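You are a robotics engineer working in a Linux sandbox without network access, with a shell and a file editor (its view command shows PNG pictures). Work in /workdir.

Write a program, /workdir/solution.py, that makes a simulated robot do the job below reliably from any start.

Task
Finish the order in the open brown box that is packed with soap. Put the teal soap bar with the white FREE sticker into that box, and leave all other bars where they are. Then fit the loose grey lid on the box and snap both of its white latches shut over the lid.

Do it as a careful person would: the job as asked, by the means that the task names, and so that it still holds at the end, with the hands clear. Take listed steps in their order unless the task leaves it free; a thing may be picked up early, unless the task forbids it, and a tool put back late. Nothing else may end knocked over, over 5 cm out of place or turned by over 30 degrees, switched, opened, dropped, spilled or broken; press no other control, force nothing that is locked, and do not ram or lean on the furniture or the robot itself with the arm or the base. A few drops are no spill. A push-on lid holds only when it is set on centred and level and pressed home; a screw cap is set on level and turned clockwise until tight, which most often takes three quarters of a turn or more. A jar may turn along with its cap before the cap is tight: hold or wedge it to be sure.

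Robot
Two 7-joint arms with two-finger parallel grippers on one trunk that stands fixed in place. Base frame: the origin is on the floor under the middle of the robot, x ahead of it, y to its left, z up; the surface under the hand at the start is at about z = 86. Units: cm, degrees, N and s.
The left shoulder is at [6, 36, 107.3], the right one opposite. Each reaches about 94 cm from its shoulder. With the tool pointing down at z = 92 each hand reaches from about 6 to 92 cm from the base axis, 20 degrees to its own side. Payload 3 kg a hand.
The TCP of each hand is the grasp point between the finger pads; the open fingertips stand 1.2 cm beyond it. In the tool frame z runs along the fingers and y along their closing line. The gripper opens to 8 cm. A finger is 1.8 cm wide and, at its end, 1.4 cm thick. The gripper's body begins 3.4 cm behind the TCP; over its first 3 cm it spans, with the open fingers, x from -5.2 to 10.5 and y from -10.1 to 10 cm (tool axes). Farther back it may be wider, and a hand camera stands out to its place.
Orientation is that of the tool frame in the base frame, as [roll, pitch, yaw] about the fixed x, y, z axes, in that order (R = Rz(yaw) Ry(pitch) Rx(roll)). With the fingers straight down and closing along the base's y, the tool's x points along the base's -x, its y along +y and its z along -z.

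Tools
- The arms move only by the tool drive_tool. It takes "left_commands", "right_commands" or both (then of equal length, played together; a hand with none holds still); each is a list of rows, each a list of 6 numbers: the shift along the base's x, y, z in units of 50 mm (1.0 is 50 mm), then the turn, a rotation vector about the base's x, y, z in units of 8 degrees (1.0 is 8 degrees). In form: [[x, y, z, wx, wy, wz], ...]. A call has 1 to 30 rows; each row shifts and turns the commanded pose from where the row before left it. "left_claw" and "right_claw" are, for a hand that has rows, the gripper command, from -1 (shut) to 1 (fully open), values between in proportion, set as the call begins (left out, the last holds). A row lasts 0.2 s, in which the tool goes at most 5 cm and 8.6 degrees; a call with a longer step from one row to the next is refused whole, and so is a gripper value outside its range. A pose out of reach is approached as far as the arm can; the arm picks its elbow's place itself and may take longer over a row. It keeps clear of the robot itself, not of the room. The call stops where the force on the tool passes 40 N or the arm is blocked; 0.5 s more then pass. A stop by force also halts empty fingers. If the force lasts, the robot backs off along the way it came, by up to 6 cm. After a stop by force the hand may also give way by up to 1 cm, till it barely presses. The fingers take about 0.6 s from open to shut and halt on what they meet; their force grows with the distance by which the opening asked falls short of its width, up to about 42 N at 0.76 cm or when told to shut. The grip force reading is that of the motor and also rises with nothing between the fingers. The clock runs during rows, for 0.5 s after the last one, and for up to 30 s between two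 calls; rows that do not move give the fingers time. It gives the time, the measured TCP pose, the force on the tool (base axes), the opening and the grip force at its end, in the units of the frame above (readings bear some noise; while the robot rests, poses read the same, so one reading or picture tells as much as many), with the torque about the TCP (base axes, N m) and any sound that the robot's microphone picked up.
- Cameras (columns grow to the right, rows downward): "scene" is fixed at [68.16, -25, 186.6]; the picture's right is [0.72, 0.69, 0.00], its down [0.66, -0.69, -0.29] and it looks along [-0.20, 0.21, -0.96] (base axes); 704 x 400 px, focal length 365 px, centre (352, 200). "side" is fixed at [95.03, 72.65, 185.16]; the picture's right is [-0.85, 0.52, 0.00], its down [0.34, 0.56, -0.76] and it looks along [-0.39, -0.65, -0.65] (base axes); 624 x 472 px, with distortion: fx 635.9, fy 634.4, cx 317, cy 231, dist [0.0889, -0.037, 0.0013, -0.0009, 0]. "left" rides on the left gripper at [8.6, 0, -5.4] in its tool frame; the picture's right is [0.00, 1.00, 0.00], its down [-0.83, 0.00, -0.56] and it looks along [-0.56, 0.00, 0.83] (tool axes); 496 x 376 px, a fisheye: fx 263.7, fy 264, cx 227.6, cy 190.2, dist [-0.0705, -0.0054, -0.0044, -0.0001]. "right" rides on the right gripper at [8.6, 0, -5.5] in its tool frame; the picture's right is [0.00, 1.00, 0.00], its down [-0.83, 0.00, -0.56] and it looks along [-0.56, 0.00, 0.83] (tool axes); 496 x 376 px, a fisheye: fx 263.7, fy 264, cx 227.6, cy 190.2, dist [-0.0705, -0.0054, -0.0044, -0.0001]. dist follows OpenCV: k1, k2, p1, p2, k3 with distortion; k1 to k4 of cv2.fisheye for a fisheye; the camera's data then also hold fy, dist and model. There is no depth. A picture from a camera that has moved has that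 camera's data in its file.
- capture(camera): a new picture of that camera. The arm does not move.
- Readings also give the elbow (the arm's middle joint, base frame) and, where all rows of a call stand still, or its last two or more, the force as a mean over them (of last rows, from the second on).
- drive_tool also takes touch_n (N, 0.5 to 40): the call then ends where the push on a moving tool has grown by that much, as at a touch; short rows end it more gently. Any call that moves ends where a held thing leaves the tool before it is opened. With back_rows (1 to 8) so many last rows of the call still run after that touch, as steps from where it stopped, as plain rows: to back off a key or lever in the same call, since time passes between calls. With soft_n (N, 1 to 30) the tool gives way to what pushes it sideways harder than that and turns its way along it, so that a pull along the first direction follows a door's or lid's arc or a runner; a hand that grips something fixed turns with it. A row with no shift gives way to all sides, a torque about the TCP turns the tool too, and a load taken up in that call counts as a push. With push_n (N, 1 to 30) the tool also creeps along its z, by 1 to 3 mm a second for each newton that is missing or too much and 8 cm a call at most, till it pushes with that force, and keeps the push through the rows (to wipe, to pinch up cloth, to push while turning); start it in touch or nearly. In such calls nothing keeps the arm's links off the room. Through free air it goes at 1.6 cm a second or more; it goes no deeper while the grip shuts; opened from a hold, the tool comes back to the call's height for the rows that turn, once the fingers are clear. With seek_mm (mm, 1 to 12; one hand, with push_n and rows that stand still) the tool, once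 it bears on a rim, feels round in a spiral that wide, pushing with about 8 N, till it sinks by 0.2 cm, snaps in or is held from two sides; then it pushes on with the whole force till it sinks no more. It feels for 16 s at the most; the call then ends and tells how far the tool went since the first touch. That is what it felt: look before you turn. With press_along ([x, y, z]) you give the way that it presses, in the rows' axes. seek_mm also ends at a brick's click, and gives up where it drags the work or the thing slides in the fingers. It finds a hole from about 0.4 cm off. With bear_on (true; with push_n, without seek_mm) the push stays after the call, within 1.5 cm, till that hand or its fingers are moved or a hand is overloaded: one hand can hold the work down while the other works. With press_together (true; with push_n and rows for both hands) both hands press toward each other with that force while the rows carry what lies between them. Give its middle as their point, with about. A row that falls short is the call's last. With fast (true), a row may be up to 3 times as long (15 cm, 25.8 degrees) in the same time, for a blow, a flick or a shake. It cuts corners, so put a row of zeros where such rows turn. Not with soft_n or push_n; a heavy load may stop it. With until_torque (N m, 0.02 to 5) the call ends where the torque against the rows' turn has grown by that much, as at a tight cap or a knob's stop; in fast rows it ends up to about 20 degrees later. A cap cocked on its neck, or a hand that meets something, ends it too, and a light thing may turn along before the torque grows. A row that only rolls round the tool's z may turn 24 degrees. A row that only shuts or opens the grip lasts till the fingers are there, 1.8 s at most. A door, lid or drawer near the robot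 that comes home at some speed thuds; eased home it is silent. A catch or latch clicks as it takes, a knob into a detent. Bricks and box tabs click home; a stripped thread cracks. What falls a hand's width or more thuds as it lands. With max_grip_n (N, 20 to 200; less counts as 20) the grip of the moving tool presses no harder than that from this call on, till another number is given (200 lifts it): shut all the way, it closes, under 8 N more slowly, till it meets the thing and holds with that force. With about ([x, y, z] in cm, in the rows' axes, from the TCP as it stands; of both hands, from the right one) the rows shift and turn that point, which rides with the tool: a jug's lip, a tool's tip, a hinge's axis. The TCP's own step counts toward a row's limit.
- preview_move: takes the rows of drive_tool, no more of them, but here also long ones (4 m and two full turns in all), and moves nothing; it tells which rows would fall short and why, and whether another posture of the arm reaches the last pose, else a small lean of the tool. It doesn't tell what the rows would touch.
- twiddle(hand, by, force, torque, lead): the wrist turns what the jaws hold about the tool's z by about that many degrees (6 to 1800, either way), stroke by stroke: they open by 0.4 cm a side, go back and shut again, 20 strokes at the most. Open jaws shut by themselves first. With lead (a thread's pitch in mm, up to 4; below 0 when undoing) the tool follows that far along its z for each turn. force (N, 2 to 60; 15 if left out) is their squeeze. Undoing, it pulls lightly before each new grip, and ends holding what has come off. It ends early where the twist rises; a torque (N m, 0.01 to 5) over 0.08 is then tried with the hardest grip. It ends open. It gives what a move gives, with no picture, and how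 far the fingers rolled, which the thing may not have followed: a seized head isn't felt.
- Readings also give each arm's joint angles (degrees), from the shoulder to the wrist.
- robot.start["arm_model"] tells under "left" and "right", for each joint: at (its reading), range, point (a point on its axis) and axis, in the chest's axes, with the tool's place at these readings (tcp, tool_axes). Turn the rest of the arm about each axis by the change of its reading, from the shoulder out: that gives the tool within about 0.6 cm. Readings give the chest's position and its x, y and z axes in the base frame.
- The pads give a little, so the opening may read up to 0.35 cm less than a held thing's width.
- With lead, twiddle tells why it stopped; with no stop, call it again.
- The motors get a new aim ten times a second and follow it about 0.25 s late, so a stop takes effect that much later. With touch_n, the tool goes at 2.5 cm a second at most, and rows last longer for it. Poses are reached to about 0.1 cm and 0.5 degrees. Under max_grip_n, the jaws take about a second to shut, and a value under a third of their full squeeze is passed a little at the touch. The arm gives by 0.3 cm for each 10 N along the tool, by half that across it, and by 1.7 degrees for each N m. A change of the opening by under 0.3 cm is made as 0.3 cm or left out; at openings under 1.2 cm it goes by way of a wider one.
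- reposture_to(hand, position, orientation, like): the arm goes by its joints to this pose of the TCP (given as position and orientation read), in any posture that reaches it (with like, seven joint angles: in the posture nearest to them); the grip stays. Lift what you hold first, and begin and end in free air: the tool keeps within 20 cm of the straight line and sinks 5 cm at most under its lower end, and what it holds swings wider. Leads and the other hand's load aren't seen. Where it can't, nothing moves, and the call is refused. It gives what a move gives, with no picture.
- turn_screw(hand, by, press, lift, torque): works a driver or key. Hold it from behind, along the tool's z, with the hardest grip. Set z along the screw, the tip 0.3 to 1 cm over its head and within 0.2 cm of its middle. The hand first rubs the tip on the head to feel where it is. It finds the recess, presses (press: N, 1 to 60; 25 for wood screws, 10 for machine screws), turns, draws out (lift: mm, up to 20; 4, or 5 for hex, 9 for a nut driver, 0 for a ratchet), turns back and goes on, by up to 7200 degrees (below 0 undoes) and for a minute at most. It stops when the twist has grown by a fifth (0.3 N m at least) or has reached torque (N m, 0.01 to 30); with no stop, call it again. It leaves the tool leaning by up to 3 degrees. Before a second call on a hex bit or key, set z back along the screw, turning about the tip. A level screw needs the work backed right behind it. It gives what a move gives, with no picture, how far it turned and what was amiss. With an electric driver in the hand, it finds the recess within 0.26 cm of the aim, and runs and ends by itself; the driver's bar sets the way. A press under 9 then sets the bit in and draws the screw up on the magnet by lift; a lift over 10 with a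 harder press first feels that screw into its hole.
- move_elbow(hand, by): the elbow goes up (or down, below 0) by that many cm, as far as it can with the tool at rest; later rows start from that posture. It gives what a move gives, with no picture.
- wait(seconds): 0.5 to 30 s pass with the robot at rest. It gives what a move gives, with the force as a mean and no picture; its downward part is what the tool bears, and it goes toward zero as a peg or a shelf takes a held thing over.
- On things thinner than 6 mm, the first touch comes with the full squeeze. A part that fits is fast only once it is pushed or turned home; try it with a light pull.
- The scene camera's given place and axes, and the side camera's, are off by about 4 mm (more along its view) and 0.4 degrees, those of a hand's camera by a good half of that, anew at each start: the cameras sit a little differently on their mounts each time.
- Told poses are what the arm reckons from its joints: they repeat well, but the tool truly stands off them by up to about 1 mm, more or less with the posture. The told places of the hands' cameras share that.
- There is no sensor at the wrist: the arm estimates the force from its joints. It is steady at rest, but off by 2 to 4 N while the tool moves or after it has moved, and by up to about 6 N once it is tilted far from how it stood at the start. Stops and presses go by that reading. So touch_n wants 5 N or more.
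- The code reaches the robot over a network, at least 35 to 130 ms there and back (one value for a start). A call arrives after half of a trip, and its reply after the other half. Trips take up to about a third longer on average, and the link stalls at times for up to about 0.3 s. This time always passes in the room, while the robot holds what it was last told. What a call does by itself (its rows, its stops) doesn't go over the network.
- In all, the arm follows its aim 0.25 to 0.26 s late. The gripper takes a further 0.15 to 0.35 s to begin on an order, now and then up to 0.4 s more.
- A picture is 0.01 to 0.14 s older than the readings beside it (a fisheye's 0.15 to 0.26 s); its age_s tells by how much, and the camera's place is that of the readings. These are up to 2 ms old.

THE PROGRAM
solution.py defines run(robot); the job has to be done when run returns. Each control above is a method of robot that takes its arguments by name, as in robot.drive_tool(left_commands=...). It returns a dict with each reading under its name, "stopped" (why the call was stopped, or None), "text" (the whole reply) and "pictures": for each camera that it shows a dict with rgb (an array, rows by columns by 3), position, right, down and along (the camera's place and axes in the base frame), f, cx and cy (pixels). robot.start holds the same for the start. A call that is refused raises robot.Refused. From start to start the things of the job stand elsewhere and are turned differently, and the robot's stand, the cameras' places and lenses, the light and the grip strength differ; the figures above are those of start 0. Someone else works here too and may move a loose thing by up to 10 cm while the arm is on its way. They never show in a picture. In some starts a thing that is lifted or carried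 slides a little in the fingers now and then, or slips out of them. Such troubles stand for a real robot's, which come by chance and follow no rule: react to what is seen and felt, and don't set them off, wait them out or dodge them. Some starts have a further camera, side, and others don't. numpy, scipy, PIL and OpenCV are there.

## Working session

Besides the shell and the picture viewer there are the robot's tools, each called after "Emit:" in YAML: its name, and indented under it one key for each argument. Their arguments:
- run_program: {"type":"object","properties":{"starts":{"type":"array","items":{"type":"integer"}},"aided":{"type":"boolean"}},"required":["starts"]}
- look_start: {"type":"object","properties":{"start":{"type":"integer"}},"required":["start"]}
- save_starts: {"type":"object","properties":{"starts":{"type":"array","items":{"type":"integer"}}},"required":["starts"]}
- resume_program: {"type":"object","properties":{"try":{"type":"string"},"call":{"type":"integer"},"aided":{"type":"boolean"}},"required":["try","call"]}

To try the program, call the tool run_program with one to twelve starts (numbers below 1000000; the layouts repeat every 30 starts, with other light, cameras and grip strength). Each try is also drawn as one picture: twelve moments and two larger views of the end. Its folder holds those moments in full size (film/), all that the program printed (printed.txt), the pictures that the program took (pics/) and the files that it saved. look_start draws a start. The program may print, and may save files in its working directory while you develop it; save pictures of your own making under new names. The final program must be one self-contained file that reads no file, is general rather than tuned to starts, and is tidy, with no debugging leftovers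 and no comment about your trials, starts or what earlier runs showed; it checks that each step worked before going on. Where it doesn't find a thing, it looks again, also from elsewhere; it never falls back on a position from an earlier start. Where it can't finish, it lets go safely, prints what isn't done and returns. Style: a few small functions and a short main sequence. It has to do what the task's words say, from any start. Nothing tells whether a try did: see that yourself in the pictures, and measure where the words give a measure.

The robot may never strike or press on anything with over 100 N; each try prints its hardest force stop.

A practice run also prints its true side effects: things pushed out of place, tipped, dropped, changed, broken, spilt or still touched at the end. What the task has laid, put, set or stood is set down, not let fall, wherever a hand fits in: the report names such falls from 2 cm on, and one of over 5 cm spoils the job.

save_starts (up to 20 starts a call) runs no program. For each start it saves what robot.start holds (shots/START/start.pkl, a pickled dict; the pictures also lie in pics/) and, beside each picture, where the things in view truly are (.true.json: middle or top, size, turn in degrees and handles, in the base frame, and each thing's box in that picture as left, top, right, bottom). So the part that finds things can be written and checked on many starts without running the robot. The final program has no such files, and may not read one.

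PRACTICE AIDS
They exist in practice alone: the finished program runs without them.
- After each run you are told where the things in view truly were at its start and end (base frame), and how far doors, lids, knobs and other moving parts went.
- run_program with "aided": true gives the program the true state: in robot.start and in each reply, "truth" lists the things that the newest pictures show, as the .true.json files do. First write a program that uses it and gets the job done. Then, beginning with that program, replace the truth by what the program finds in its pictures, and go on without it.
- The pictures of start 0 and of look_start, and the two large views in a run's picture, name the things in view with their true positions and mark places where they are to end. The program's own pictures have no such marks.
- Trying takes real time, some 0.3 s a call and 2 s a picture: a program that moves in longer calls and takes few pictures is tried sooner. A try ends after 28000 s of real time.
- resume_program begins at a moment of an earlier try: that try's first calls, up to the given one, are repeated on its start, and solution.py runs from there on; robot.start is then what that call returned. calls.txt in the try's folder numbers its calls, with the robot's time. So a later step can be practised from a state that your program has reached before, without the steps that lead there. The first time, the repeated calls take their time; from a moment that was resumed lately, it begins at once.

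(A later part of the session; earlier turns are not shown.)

Emit:
run_program:
  starts: [301,332,363,395,426,460,493,524,556,589,621,657]

```text
start 301: the program ran to its end; ended at 182 s after 91 calls; force stops 0; side effects: none; picture: runs/022_start301/film.png
truly, at the start (base frame, cm): stickered soap bar middle [43.6, 35.7, 87.0], turned -41.0 degrees; storage box middle [73.7, -3.3, 93.0], turned -88.0 degrees; left box-one latch middle [73.1, 11.6, 98.2], turned to 170.0 degrees (shut 0.0, open 170.0); right box-one latch middle [74.2, -18.1, 98.2], turned to 170.0 degrees (shut 0.0, open 170.0); soap bar middle [71.6, -9.0, 93.6], turned -87.0 degrees; soap bar middle [71.0, -9.1, 91.5], turned -88.0 degrees; soap bar middle [70.6, -9.2, 89.4], turned -88.0 degrees; soap bar middle [70.2, -9.2, 87.3], turned -88.0 degrees; box lid middle [49.0, 0.0, 86.7], turned -90.0 degrees; soap bar middle [78.9, -8.7, 93.7], turned -86.0 degrees; soap bar middle [71.2, 2.6, 93.6], turned -88.0 degrees; soap bar middle [78.5, -8.9, 91.6], turned -87.0 degrees
truly, at the end (base frame, cm): stickered soap bar middle [70.9, 1.6, 95.7], turned -88.0 degrees; storage box middle [73.7, -3.2, 93.0], turned -88.0 degrees; left box-one latch middle [73.2, 10.6, 100.1], turned to -0.0 degrees (shut 0.0, open 170.0); right box-one latch middle [74.2, -17.1, 100.1], turned to -0.0 degrees (shut 0.0, open 170.0); box lid middle [73.7, -3.2, 99.6], turned -87.0 degrees; soap bar middle [71.6, -8.9, 93.6], turned -87.0 degrees; soap bar middle [71.2, 2.7, 93.6], turned -88.0 degrees; soap bar middle [78.8, -8.7, 93.6], turned -87.0 degrees; soap bar middle [78.4, 3.0, 93.6], turned -89.0 degrees; soap bar middle [71.0, -9.1, 91.5], turned -88.0 degrees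; soap bar middle [70.5, 2.5, 91.5], turned -88.0 degrees; soap bar middle [78.4, -8.9, 91.5], turned -87.0 degrees; soap bar middle [78.0, 2.8, 91.5], turned -88.0 degrees; soap bar middle [70.6, -9.2, 89.4], turned -88.0 degrees; soap bar middle [70.1, 2.4, 89.4], turned -88.0 degrees; soap bar middle [70.2, -9.2, 87.3], turned -88.0 degrees
truly, parts that move: left box-one latch turns from 0 (shut) to 170 (open) degrees: 170 at the start, -0 to 170 on the way, -0 at the end; right box-one latch turns from 0 (shut) to 170 (open) degrees: 170 at the start, -0 to 170 on the way, -0 at the end
Done.

start 332: the program ran to its end; ended at 181 s after 92 calls; force stops 0; side effects: none; picture: runs/022_start332/film.png
truly, at the start (base frame, cm): stickered soap bar middle [58.3, 36.7, 87.0], turned -146.0 degrees; storage box middle [68.7, -8.2, 93.0], turned -88.0 degrees; left box-one latch middle [68.1, 6.6, 98.2], turned to 170.0 degrees (shut 0.0, open 170.0); right box-one latch middle [69.2, -23.1, 98.2], turned to 170.0 degrees (shut 0.0, open 170.0); soap bar middle [66.6, -13.9, 93.6], turned -87.0 degrees; soap bar middle [66.0, -14.1, 91.5], turned -88.0 degrees; soap bar middle [66.2, -2.3, 93.6], turned -88.0 degrees; soap bar middle [65.6, -14.2, 89.4], turned -88.0 degrees; soap bar middle [73.9, -13.7, 93.7], turned -86.0 degrees; soap bar middle [65.5, -2.5, 91.5], turned -88.0 degrees
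truly, at the end (base frame, cm): stickered soap bar middle [65.7, -3.6, 95.7], turned -87.0 degrees; storage box middle [68.7, -8.3, 93.0], turned -88.0 degrees; left box-one latch middle [68.1, 5.5, 100.1], turned to -0.0 degrees (shut 0.0, open 170.0); right box-one latch middle [69.2, -22.1, 100.1], turned to -0.0 degrees (shut 0.0, open 170.0); box lid middle [68.7, -8.3, 99.6], turned -88.0 degrees; soap bar middle [66.2, -2.4, 93.6], turned -87.0 degrees; soap bar middle [66.6, -13.9, 93.6], turned -87.0 degrees; soap bar middle [73.4, -2.0, 93.6], turned -89.0 degrees; soap bar middle [73.9, -13.7, 93.6], turned -87.0 degrees; soap bar middle [66.0, -14.1, 91.5], turned -88.0 degrees; soap bar middle [73.4, -13.9, 91.5], turned -87.0 degrees; soap bar middle [65.6, -14.2, 89.4], turned -88.0 degrees; soap bar middle [83.8, 14.7, 87.0], turned -89.0 degrees
truly, parts that move: left box-one latch turns from 0 (shut) to 170 (open) degrees: 170 at the start, -0 to 170 on the way, -0 at the end; right box-one latch turns from 0 (shut) to 170 (open) degrees: 170 at the start, -0 to 170 on the way, -0 at the end
Done.

start 363: the program ran to its end; ended at 181 s after 92 calls; force stops 0; side effects: none; picture: runs/022_start363/film.png
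truly, at the start (base frame, cm): stickered soap bar middle [71.7, 22.5, 87.0], turned 19.0 degrees; storage box middle [63.7, -13.2, 93.0], turned -88.0 degrees; left box-one latch middle [63.1, 1.6, 98.2], turned to 170.0 degrees (shut 0.0, open 170.0); right box-one latch middle [64.2, -28.1, 98.2], turned to 170.0 degrees (shut 0.0, open 170.0); soap bar middle [61.6, -18.9, 93.6], turned -87.0 degrees; soap bar middle [61.0, -19.1, 91.5], turned -88.0 degrees; soap bar middle [68.9, -18.7, 93.7], turned -86.0 degrees; soap bar middle [60.6, -19.2, 89.4], turned -88.0 degrees; soap bar middle [68.5, -18.9, 91.6], turned -87.0 degrees; soap bar middle [61.2, -7.3, 93.6], turned -88.0 degrees; soap bar middle [68.1, -19.0, 89.5], turned -87.0 degrees; soap bar middle [60.5, -7.5, 91.5], turned -88.0 degrees; soap bar middle [68.4, -7.0, 93.7], turned -89.0 degrees; soap bar middle [67.6, -18.9, 87.4], turned -86.0 degrees
truly, at the end (base frame, cm): stickered soap bar middle [61.1, -8.1, 95.7], turned -88.0 degrees; storage box middle [63.7, -13.3, 93.0], turned -88.0 degrees; left box-one latch middle [63.1, 0.5, 100.1], turned to -0.0 degrees (shut 0.0, open 170.0); right box-one latch middle [64.2, -27.1, 100.1], turned to -0.0 degrees (shut 0.0, open 170.0); box lid middle [63.7, -13.4, 99.6], turned -88.0 degrees; soap bar middle [61.6, -19.0, 93.6], turned -87.0 degrees; soap bar middle [61.2, -7.4, 93.6], turned -88.0 degrees; soap bar middle [68.8, -18.8, 93.6], turned -87.0 degrees; soap bar middle [68.4, -7.0, 93.6], turned -89.0 degrees; soap bar middle [78.8, 9.7, 87.0], turned -89.0 degrees
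truly, parts that move: left box-one latch turns from 0 (shut) to 170 (open) degrees: 170 at the start, -0 to 170 on the way, -0 at the end; right box-one latch turns from 0 (shut) to 170 (open) degrees: 170 at the start, -0 to 170 on the way, -0 at the end
Done.

start 395: the program ran to its end; ended at 185 s after 90 calls; force stops 0; side effects: none; picture: runs/022_start395/film.png
truly, at the start (base frame, cm): stickered soap bar middle [44.5, 21.9, 87.0], turned -29.0 degrees; storage box middle [68.7, -13.2, 93.0], turned -88.0 degrees; left box-one latch middle [68.1, 1.6, 98.2], turned to 170.0 degrees (shut 0.0, open 170.0); right box-one latch middle [69.2, -28.1, 98.2], turned to 170.0 degrees (shut 0.0, open 170.0); soap bar middle [66.6, -18.9, 93.6], turned -87.0 degrees; soap bar middle [66.0, -19.1, 91.5], turned -88.0 degrees; soap bar middle [66.2, -7.3, 93.6], turned -88.0 degrees; soap bar middle [65.6, -19.2, 89.4], turned -88.0 degrees; soap bar middle [73.9, -18.7, 93.7], turned -86.0 degrees; soap bar middle [65.5, -7.5, 91.5], turned -88.0 degrees; soap bar middle [73.5, -18.9, 91.6], turned -87.0 degrees; soap bar middle [65.2, -19.2, 87.3], turned -88.0 degrees; soap bar middle [73.4, -7.0, 93.7], turned -89.0 degrees; soap bar middle [65.1, -7.6, 89.4], turned -88.0 degrees; soap bar middle [78.1, 35.5, 88.4], turned -150.0 degrees; soap bar middle [73.1, -19.0, 89.5], turned -87.0 degrees
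truly, at the end (base frame, cm): stickered soap bar middle [66.3, -8.2, 95.7], turned -88.0 degrees; storage box middle [68.7, -13.2, 93.0], turned -88.0 degrees; left box-one latch middle [68.2, 0.6, 100.1], turned to -0.0 degrees (shut 0.0, open 170.0); right box-one latch middle [69.2, -27.1, 100.1], turned to -0.0 degrees (shut 0.0, open 170.0); box lid middle [68.7, -13.2, 99.6], turned -88.0 degrees; soap bar middle [66.3, -7.3, 93.6], turned -88.0 degrees; soap bar middle [66.6, -18.9, 93.6], turned -87.0 degrees; soap bar middle [73.4, -7.0, 93.6], turned -89.0 degrees; soap bar middle [73.8, -18.7, 93.6], turned -87.0 degrees; soap bar middle [66.0, -19.1, 91.5], turned -88.0 degrees; soap bar middle [73.4, -18.9, 91.5], turned -87.0 degrees; soap bar middle [83.8, 9.7, 87.0], turned -89.0 degrees
truly, parts that move: left box-one latch turns from 0 (shut) to 170 (open) degrees: 170 at the start, -0 to 170 on the way, -0 at the end; right box-one latch turns from 0 (shut) to 170 (open) degrees: 170 at the start, -0 to 170 on the way, -0 at the end
Done.

start 426: the program ran to its end; ended at 237 s after 121 calls; force stops 0; side effects: none; picture: runs/022_start426/film.png
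truly, at the start (base frame, cm): stickered soap bar middle [44.4, 23.7, 87.0], turned -150.0 degrees; storage box middle [63.7, -13.2, 93.0], turned -88.0 degrees; left box-one latch middle [63.1, 1.6, 98.2], turned to 170.0 degrees (shut 0.0, open 170.0); right box-one latch middle [64.2, -28.1, 98.2], turned to 170.0 degrees (shut 0.0, open 170.0); soap bar middle [61.6, -18.9, 93.6], turned -87.0 degrees; soap bar middle [61.0, -19.1, 91.5], turned -88.0 degrees; soap bar middle [60.6, -19.2, 89.4], turned -88.0 degrees; soap bar middle [68.9, -18.7, 93.7], turned -86.0 degrees; soap bar middle [61.2, -7.3, 93.6], turned -88.0 degrees; soap bar middle [68.5, -18.9, 91.6], turned -87.0 degrees; soap bar middle [60.2, -19.2, 87.3], turned -88.0 degrees; soap bar middle [60.5, -7.5, 91.5], turned -88.0 degrees; soap bar middle [68.1, -19.0, 89.5], turned -87.0 degrees; soap bar middle [60.1, -7.6, 89.4], turned -88.0 degrees; soap bar middle [68.4, -7.0, 93.7], turned -89.0 degrees; box lid middle [39.0, -10.0, 86.7], turned -90.0 degrees
truly, at the end (base frame, cm): stickered soap bar middle [60.9, -8.4, 95.7], turned 92.0 degrees; storage box middle [63.7, -13.3, 93.0], turned -88.0 degrees; left box-one latch middle [63.2, 0.6, 100.1], turned to -0.0 degrees (shut 0.0, open 170.0); right box-one latch middle [64.2, -27.1, 100.1], turned to -0.0 degrees (shut 0.0, open 170.0); box lid middle [63.7, -13.3, 99.6], turned -88.0 degrees; soap bar middle [61.2, -7.3, 93.6], turned -88.0 degrees; soap bar middle [61.6, -18.9, 93.6], turned -87.0 degrees; soap bar middle [68.4, -7.0, 93.6], turned -89.0 degrees; soap bar middle [68.8, -18.7, 93.6], turned -87.0 degrees; soap bar middle [61.0, -19.1, 91.5], turned -88.0 degrees; soap bar middle [68.4, -18.9, 91.5],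 turned -87.0 degrees; soap bar middle [60.6, -19.2, 89.4], turned -88.0 degrees; soap bar middle [60.1, -7.6, 89.4], turned -88.0 degrees; soap bar middle [60.2, -19.2, 87.3], turned -88.0 degrees; soap bar middle [78.8, 9.7, 87.0], turned -89.0 degrees
truly, parts that move: left box-one latch turns from 0 (shut) to 170 (open) degrees: 170 at the start, -0 to 170 on the way, -0 at the end; right box-one latch turns from 0 (shut) to 170 (open) degrees: 170 at the start, -0 to 170 on the way, -0 at the end
pack_bar: what the left hand held slipped out
Done.

start 460: the program ran to its end; ended at 186 s after 92 calls; force stops 0; side effects: none; picture: runs/022_start460/film.png
truly, at the start (base frame, cm): stickered soap bar middle [38.7, 24.3, 87.0], turned -144.0 degrees; storage box middle [68.7, -13.3, 93.0], turned -88.0 degrees; left box-one latch middle [68.1, 1.6, 98.2], turned to 170.0 degrees (shut 0.0, open 170.0); right box-one latch middle [69.2, -28.1, 98.2], turned to 170.0 degrees (shut 0.0, open 170.0); soap bar middle [66.6, -18.9, 93.6], turned -87.0 degrees; soap bar middle [66.0, -19.1, 91.5], turned -88.0 degrees; box lid middle [44.0, -10.0, 86.7], turned -90.0 degrees; soap bar middle [65.6, -19.2, 89.4], turned -88.0 degrees
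truly, at the end (base frame, cm): stickered soap bar middle [65.9, -8.4, 95.7], turned -88.0 degrees; storage box middle [68.7, -13.3, 93.0], turned -88.0 degrees; left box-one latch middle [68.1, 0.5, 100.1], turned to -0.0 degrees (shut 0.0, open 170.0); right box-one latch middle [69.2, -27.1, 100.1], turned to -0.0 degrees (shut 0.0, open 170.0); box lid middle [68.7, -13.3, 99.6], turned -88.0 degrees; soap bar middle [66.2, -7.4, 93.6], turned -88.0 degrees; soap bar middle [66.6, -19.0, 93.6], turned -87.0 degrees; soap bar middle [73.4, -7.0, 93.6], turned -89.0 degrees; soap bar middle [73.8, -18.7, 93.6], turned -87.0 degrees; soap bar middle [66.0, -19.1, 91.5], turned -88.0 degrees; soap bar middle [73.4, -18.9, 91.5], turned -87.0 degrees; soap bar middle [73.0, -19.0, 89.4], turned -87.0 degrees; soap bar middle [72.6, -18.9, 87.3], turned -87.0 degrees; soap bar middle [83.8, 9.7, 87.0], turned -89.0 degrees
truly, parts that move: left box-one latch turns from 0 (shut) to 170 (open) degrees: 170 at the start, -0 to 170 on the way, -0 at the end; right box-one latch turns from 0 (shut) to 170 (open) degrees: 170 at the start, -0 to 170 on the way, -0 at the end
Done.

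start 493: the program ran to its end; ended at 188 s after 94 calls; force stops 0; side effects: none; picture: runs/022_start493/film.png
truly, at the start (base frame, cm): stickered soap bar middle [29.9, 28.0, 87.0], turned -89.0 degrees; storage box middle [63.7, -3.3, 93.0], turned -88.0 degrees; left box-one latch middle [63.1, 11.6, 98.2], turned to 170.0 degrees (shut 0.0, open 170.0); right box-one latch middle [64.2, -18.1, 98.2], turned to 170.0 degrees (shut 0.0, open 170.0); soap bar middle [61.6, -8.9, 93.6], turned -87.0 degrees; soap bar middle [61.0, -9.1, 91.5], turned -88.0 degrees; soap bar middle [61.2, 2.6, 93.6], turned -88.0 degrees; soap bar middle [68.9, -8.7, 93.7], turned -86.0 degrees; soap bar middle [60.6, -9.2, 89.4], turned -88.0 degrees; soap bar middle [60.5, 2.5, 91.5], turned -88.0 degrees; soap bar middle [68.5, -8.9, 91.6], turned -87.0 degrees; soap bar middle [68.4, 3.0, 93.7], turned -89.0 degrees; soap bar middle [60.2, -9.2, 87.3], turned -88.0 degrees; soap bar middle [60.1, 2.4, 89.4], turned -88.0 degrees; soap bar middle [68.1, -9.0, 89.5], turned -87.0 degrees
truly, at the end (base frame, cm): stickered soap bar middle [61.3, -8.4, 95.7], turned -88.0 degrees; storage box middle [63.7, -3.2, 93.0], turned -88.0 degrees; left box-one latch middle [63.1, 10.6, 100.1], turned to -0.0 degrees (shut 0.0, open 170.0); right box-one latch middle [64.2, -17.1, 100.1], turned to -0.0 degrees (shut 0.0, open 170.0); box lid middle [63.7, -3.2, 99.6], turned -88.0 degrees; soap bar middle [61.2, 2.7, 93.6], turned -88.0 degrees; soap bar middle [61.6, -8.9, 93.6], turned -87.0 degrees; soap bar middle [68.4, 3.0, 93.6], turned -89.0 degrees; soap bar middle [68.8, -8.7, 93.6], turned -87.0 degrees; soap bar middle [61.0, -9.1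, 91.5], turned -88.0 degrees; soap bar middle [68.4, -8.9, 91.5], turned -87.0 degrees; soap bar middle [60.6, -9.2, 89.4], turned -88.0 degrees; soap bar middle [60.1, 2.4, 89.4], turned -88.0 degrees; soap bar middle [60.2, -9.2, 87.3], turned -88.0 degrees; soap bar middle [59.8, 2.4, 87.3], turned -88.0 degrees; soap bar middle [78.8, 19.7, 87.0], turned -89.0 degrees
truly, parts that move: left box-one latch turns from 0 (shut) to 170 (open) degrees: 170 at the start, -0 to 170 on the way, -0 at the end; right box-one latch turns from 0 (shut) to 170 (open) degrees: 170 at the start, -0 to 170 on the way, -0 at the end; right box-two latch turns from 0 (shut) to 170 (open) degrees: -0 at the start, -0 to -0 on the way, -0 at the end
Done.

start 524: the program ran to its end; ended at 305 s after 147 calls; force stops 0; side effects: none; picture: runs/022_start524/film.png
truly, at the start (base frame, cm): stickered soap bar middle [45.3, 26.2, 87.0], turned 97.0 degrees; storage box middle [63.7, -3.3, 93.0], turned -88.0 degrees; left box-one latch middle [63.1, 11.6, 98.2], turned to 170.0 degrees (shut 0.0, open 170.0); right box-one latch middle [64.2, -18.1, 98.2], turned to 170.0 degrees (shut 0.0, open 170.0); soap bar middle [61.6, -8.9, 93.6], turned -87.0 degrees; soap bar middle [61.0, -9.1, 91.5], turned -88.0 degrees; soap bar middle [61.2, 2.6, 93.6], turned -88.0 degrees; soap bar middle [60.6, -9.2, 89.4], turned -88.0 degrees; soap bar middle [68.9, -8.7, 93.7], turned -86.0 degrees; soap bar middle [68.4, 3.0, 93.7], turned -89.0 degrees; soap bar middle [68.5, -8.9, 91.6], turned -87.0 degrees; soap bar middle [60.2, -9.2, 87.3], turned -88.0 degrees; soap bar middle [60.5, 2.5, 91.5], turned -88.0 degrees; soap bar middle [68.0, 2.8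, 91.6], turned -89.0 degrees; soap bar middle [60.1, 2.4, 89.4], turned -88.0 degrees; soap bar middle [78.8, 19.7, 87.0], turned -89.0 degrees
truly, at the end (base frame, cm): stickered soap bar middle [60.9, 1.7, 95.7], turned 91.0 degrees; storage box middle [63.7, -3.3, 93.0], turned -88.0 degrees; left box-one latch middle [63.2, 10.6, 100.1], turned to -0.0 degrees (shut 0.0, open 170.0); right box-one latch middle [64.2, -17.1, 100.1], turned to -0.0 degrees (shut 0.0, open 170.0); box lid middle [63.7, -3.3, 99.6], turned -88.0 degrees; soap bar middle [61.2, 2.7, 93.6], turned -88.0 degrees; soap bar middle [61.6, -8.9, 93.6], turned -87.0 degrees; soap bar middle [68.4, 3.0, 93.6], turned -89.0 degrees; soap bar middle [68.8, -8.7, 93.6], turned -87.0 degrees; soap bar middle [60.5, 2.5, 91.5], turned -88.0 degrees; soap bar middle [61.0, -9.1, 91.5], turned -88.0 degrees; soap bar middle [68.0, 2.8, 91.5], turned -88.0 degrees; soap bar middle [60.6, -9.2, 89.4], turned -88.0 degrees; soap bar middle [60.1, 2.4, 89.4], turned -88.0 degrees; soap bar middle [60.2, -9.2, 87.3], turned -88.0 degrees; soap bar middle [59.8, 2.4, 87.3], turned -88.0 degrees
truly, parts that move: left box-one latch turns from 0 (shut) to 170 (open) degrees: 170 at the start, -0 to 170 on the way, -0 at the end; right box-one latch turns from 0 (shut) to 170 (open) degrees: 170 at the start, -0 to 170 on the way, -0 at the end
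pack_bar: what the left hand held slipped out
pack_bar: what the left hand held slipped out
Done.

start 556: the program ran to its end; ended at 181 s after 90 calls; force stops 0; side effects: none; picture: runs/022_start556/film.png
truly, at the start (base frame, cm): stickered soap bar middle [38.6, 26.8, 87.0], turned -53.0 degrees; storage box middle [63.7, -13.3, 93.0], turned -88.0 degrees; left box-one latch middle [63.1, 1.6, 98.2], turned to 170.0 degrees (shut 0.0, open 170.0); right box-one latch middle [64.2, -28.1, 98.2], turned to 170.0 degrees (shut 0.0, open 170.0); soap bar middle [61.6, -18.9, 93.6], turned -87.0 degrees; soap bar middle [61.2, -7.4, 93.6], turned -88.0 degrees; soap bar middle [61.0, -19.1, 91.5], turned -88.0 degrees; soap bar middle [68.8, -18.7, 93.7], turned -86.0 degrees; soap bar middle [68.4, -7.0, 93.7], turned -89.0 degrees; soap bar middle [60.5, -7.5, 91.5], turned -88.0 degrees; soap bar middle [60.6, -19.2, 89.4], turned -88.0 degrees; soap bar middle [68.5, -18.9, 91.6], turned -87.0 degrees; soap bar middle [68.0, -7.2, 91.6], turned -89.0 degrees; soap bar middle [60.1, -7.6, 89.4], turned -88.0 degrees; soap bar middle [60.2, -19.2, 87.3], turned -88.0 degrees; soap bar middle [68.1, -19.0, 89.5], turned -87.0 degrees
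truly, at the end (base frame, cm): stickered soap bar middle [61.0, -8.4, 95.7], turned -88.0 degrees; storage box middle [63.7, -13.3, 93.0], turned -88.0 degrees; left box-one latch middle [63.1, 0.5, 100.1], turned to -0.0 degrees (shut 0.0, open 170.0); right box-one latch middle [64.2, -27.1, 100.1], turned to -0.0 degrees (shut 0.0, open 170.0); box lid middle [63.7, -13.3, 99.6], turned -88.0 degrees; soap bar middle [61.2, -7.4, 93.6], turned -88.0 degrees; soap bar middle [61.6, -18.9, 93.6], turned -87.0 degrees; soap bar middle [68.4, -7.0, 93.6], turned -89.0 degrees; soap bar middle [68.8, -18.7, 93.6], turned -87.0 degrees; soap bar middle [60.5, -7.5, 91.5], turned -88.0 degrees; soap bar middle [61.0, -19.1, 91.5], turned -88.0 degrees; soap bar middle [68.0, -7.2, 91.5], turned -88.0 degrees; soap bar middle [68.4, -18.9, 91.5], turned -87.0 degrees; soap bar middle [60.6, -19.2, 89.4], turned -88.0 degrees; soap bar middle [67.6, -7.3, 89.4], turned -89.0 degrees; soap bar middle [68.0, -19.0, 89.4], turned -87.0 degrees
truly, parts that move: left box-one latch turns from 0 (shut) to 170 (open) degrees: 170 at the start, -0 to 170 on the way, -0 at the end; right box-one latch turns from 0 (shut) to 170 (open) degrees: 170 at the start, -0 to 170 on the way, -0 at the end
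Done.

start 589: the program ran to its end; ended at 186 s after 92 calls; force stops 0; side effects: none; picture: runs/022_start589/film.png
truly, at the start (base frame, cm): stickered soap bar middle [51.1, 33.0, 87.0], turned -91.0 degrees; storage box middle [73.7, -8.2, 93.0], turned -88.0 degrees; left box-one latch middle [73.1, 6.6, 98.2], turned to 170.0 degrees (shut 0.0, open 170.0); right box-one latch middle [74.2, -23.1, 98.2], turned to 170.0 degrees (shut 0.0, open 170.0); soap bar middle [71.6, -13.9, 93.6], turned -87.0 degrees; soap bar middle [71.0, -14.1, 91.5], turned -88.0 degrees; soap bar middle [70.6, -14.2, 89.4], turned -88.0 degrees; box lid middle [49.0, -5.0, 86.7], turned -90.0 degrees; soap bar middle [71.2, -2.3, 93.6], turned -88.0 degrees; soap bar middle [70.2, -14.2, 87.3], turned -88.0 degrees; soap bar middle [78.9, -13.7, 93.7], turned -86.0 degrees; soap bar middle [70.5, -2.5, 91.5], turned -88.0 degrees; soap bar middle [78.5, -13.9, 91.6], turned -87.0 degrees; soap bar middle [70.1, -2.6, 89.4], turned -88.0 degrees; soap bar middle [78.4, -2.0, 93.7], turned -89.0 degrees; soap bar middle [78.1, -14.0, 89.5], turned -87.0 degrees
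truly, at the end (base frame, cm): stickered soap bar middle [71.3, -4.0, 95.7], turned -89.0 degrees; storage box middle [73.7, -8.3, 93.0], turned -88.0 degrees; left box-one latch middle [73.1, 5.5, 100.1], turned to -0.0 degrees (shut 0.0, open 170.0); right box-one latch middle [74.2, -22.1, 100.1], turned to -0.0 degrees (shut 0.0, open 170.0); box lid middle [73.7, -8.3, 99.6], turned -88.0 degrees; soap bar middle [71.2, -2.4, 93.6], turned -88.0 degrees; soap bar middle [71.6, -14.0, 93.6], turned -87.0 degrees; soap bar middle [78.4, -2.1, 93.6], turned -89.0 degrees; soap bar middle [78.8, -13.8, 93.6], turned -87.0 degrees; soap bar middle [78.4, -14.0, 91.5], turned -87.0 degrees; soap bar middle [70.6, -14.3, 89.4], turned -88.0 degrees; soap bar middle [70.2, -14.2, 87.3], turned -88.0 degrees; soap bar middle [88.8, 14.7, 87.0], turned -89.0 degrees
truly, parts that move: left box-one latch turns from 0 (shut) to 170 (open) degrees: 170 at the start, -0 to 170 on the way, -0 at the end; right box-one latch turns from 0 (shut) to 170 (open) degrees: 170 at the start, -0 to 170 on the way, -0 at the end
Done.

start 621: the program ran to its end; ended at 185 s after 90 calls; force stops 0; side effects: none; picture: runs/022_start621/film.png
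truly, at the start (base frame, cm): stickered soap bar middle [48.7, 37.0, 87.0], turned -126.0 degrees; storage box middle [68.7, -13.3, 93.0], turned -88.0 degrees; left box-one latch middle [68.1, 1.6, 98.2], turned to 170.0 degrees (shut 0.0, open 170.0); right box-one latch middle [69.2, -28.1, 98.2], turned to 170.0 degrees (shut 0.0, open 170.0); soap bar middle [66.6, -18.9, 93.6], turned -87.0 degrees; soap bar middle [66.0, -19.1, 91.5], turned -88.0 degrees; soap bar middle [73.8, -18.7, 93.7], turned -86.0 degrees; soap bar middle [65.6, -19.2, 89.4], turned -88.0 degrees; soap bar middle [73.5, -18.9, 91.6], turned -87.0 degrees; soap bar middle [66.2, -7.4, 93.6], turned -88.0 degrees; soap bar middle [65.2, -19.2, 87.3], turned -88.0 degrees; soap bar middle [73.1, -19.0, 89.5], turned -87.0 degrees; soap bar middle [65.5, -7.5, 91.5], turned -88.0 degrees; soap bar middle [73.4, -7.0, 93.7], turned -89.0 degrees; soap bar middle [72.6, -18.9, 87.4], turned -86.0 degrees; soap bar middle [78.1, 35.4, 88.4], turned -150.0 degrees
truly, at the end (base frame, cm): stickered soap bar middle [65.9, -8.3, 95.7], turned -88.0 degrees; storage box middle [68.7, -13.3, 93.0], turned -88.0 degrees; left box-one latch middle [68.2, 0.5, 100.1], turned to -0.0 degrees (shut 0.0, open 170.0); right box-one latch middle [69.2, -27.1, 100.1], turned to -0.0 degrees (shut 0.0, open 170.0); box lid middle [68.7, -13.3, 99.6], turned -88.0 degrees; soap bar middle [66.2, -7.4, 93.6], turned -88.0 degrees; soap bar middle [66.6, -19.0, 93.6], turned -87.0 degrees; soap bar middle [73.8, -18.7, 93.6], turned -87.0 degrees; soap bar middle [73.4, -7.0, 93.6], turned -89.0 degrees; soap bar middle [66.0, -19.1, 91.5], turned -88.0 degrees; soap bar middle [65.5, -7.5, 91.5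], turned -88.0 degrees; soap bar middle [73.4, -18.9, 91.5], turned -87.0 degrees; soap bar middle [73.0, -7.2, 91.5], turned -88.0 degrees; soap bar middle [65.6, -19.2, 89.4], turned -88.0 degrees; soap bar middle [73.0, -19.0, 89.4], turned -87.0 degrees; soap bar middle [72.6, -7.2, 89.4], turned -89.0 degrees
truly, parts that move: left box-one latch turns from 0 (shut) to 170 (open) degrees: 170 at the start, -0 to 170 on the way, -0 at the end; right box-one latch turns from 0 (shut) to 170 (open) degrees: 170 at the start, -0 to 170 on the way, -0 at the end
Done.

start 657: the program ran to its end; ended at 302 s after 150 calls; force stops 0; side effects: none; picture: runs/022_start657/film.png
truly, at the start (base frame, cm): stickered soap bar middle [59.6, 30.5, 87.0], turned 159.0 degrees; storage box middle [73.7, -3.2, 93.0], turned -88.0 degrees; left box-one latch middle [73.1, 11.6, 98.2], turned to 170.0 degrees (shut 0.0, open 170.0); right box-one latch middle [74.2, -18.1, 98.2], turned to 170.0 degrees (shut 0.0, open 170.0); soap bar middle [71.2, 2.7, 93.6], turned -88.0 degrees; soap bar middle [70.5, 2.5, 91.5], turned -88.0 degrees; box lid middle [49.0, 0.0, 86.7], turned -90.0 degrees; soap bar middle [70.1, 2.4, 89.4], turned -88.0 degrees; soap bar middle [78.4, 3.0, 93.7], turned -89.0 degrees; soap bar middle [69.8, 2.4, 87.3], turned -88.0 degrees; soap bar middle [78.0, 2.8, 91.6], turned -89.0 degrees; soap bar middle [71.6, -8.9, 93.6], turned -87.0 degrees; soap bar middle [77.6, 2.8, 89.5], turned -90.0 degrees
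truly, at the end (base frame, cm): stickered soap bar middle [70.7, 2.3, 95.7], turned 92.0 degrees; storage box middle [73.7, -2.9, 93.0], turned -88.0 degrees; left box-one latch middle [73.1, 10.9, 100.1], turned to -0.0 degrees (shut 0.0, open 170.0); right box-one latch middle [74.2, -16.8, 100.1], turned to -0.0 degrees (shut 0.0, open 170.0); box lid middle [73.7, -2.9, 99.6], turned -88.0 degrees; soap bar middle [71.2, 3.0, 93.6], turned -88.0 degrees; soap bar middle [71.5, -8.6, 93.6], turned -87.0 degrees; soap bar middle [78.4, 3.3, 93.6], turned -89.0 degrees; soap bar middle [78.8, -8.4, 93.6], turned -87.0 degrees; soap bar middle [70.5, 2.8, 91.5], turned -88.0 degrees; soap bar middle [70.9, -8.8, 91.5], turned -88.0 degrees; soap bar middle [78.4, -8.6, 91.5], turned -87.0 degrees; soap bar middle [70.1, 2.7, 89.4], turned -88.0 degrees; soap bar middle [70.5, -8.9, 89.4], turned -88.0 degrees; soap bar middle [77.6, 3.1, 89.4], turned -89.0 degrees; soap bar middle [69.7, 2.7, 87.3], turned -88.0 degrees
truly, parts that move: left box-one latch turns from 0 (shut) to 170 (open) degrees: 170 at the start, -0 to 170 on the way, -0 at the end; right box-one latch turns from 0 (shut) to 170 (open) degrees: 170 at the start, -0 to 170 on the way, -0 at the end
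pack_bar: what the left hand held slipped out
pack_bar: what the left hand held slipped out
Done.
```

View /workdir/runs/022_start657/film.png

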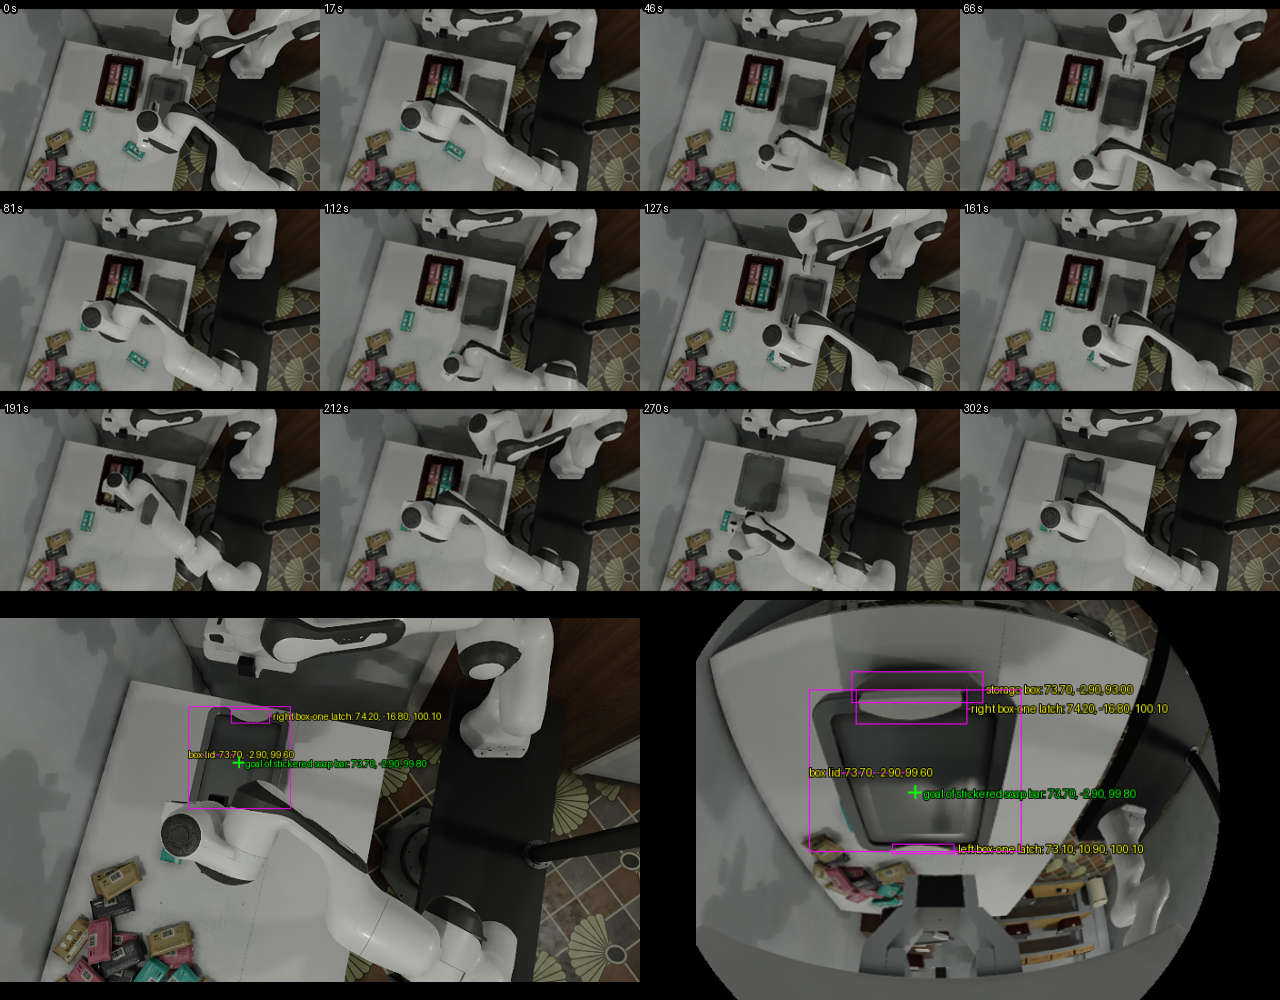

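```bash
cd /workdir; for d in runs/022_*; do echo $d $(grep -ci "thud" $d/calls.txt) $(cat $d/printed.txt | tr '\n' '|'); done; sed -n 20,40p runs/022_start657/calls.txt | cut -c1-220
```

```text
runs/022_start301 0 Done.|
runs/022_start332 0 Done.|
runs/022_start363 0 Done.|
runs/022_start395 0 Done.|
runs/022_start426 0 pack_bar: what the left hand held slipped out|Done.|
runs/022_start460 0 Done.|
runs/022_start493 0 Done.|
runs/022_start524 0 pack_bar: what the left hand held slipped out|pack_bar: what the left hand held slipped out|Done.|
runs/022_start556 0 Done.|
runs/022_start589 0 Done.|
runs/022_start621 0 Done.|
runs/022_start657 0 pack_bar: what the left hand held slipped out|pack_bar: what the left hand held slipped out|Done.|
20 40.8 s drive_tool
21 40.8 s capture
22 46.1 s drive_tool
23 46.1 s capture
24 47.9 s drive_tool
25 47.9 s capture
26 53.0 s drive_tool
27 53.0 s capture
28 54.4 s drive_tool
29 56.8 s drive_tool
30 58.5 s drive_tool
31 59.9 s drive_tool
32 61.5 s drive_tool
33 65.6 s drive_tool
34 67.2 s drive_tool
35 67.3 s capture
36 67.4 s capture
37 67.5 s capture
38 75.3 s drive_tool
39 75.4 s capture
40 80.7 s drive_tool
```

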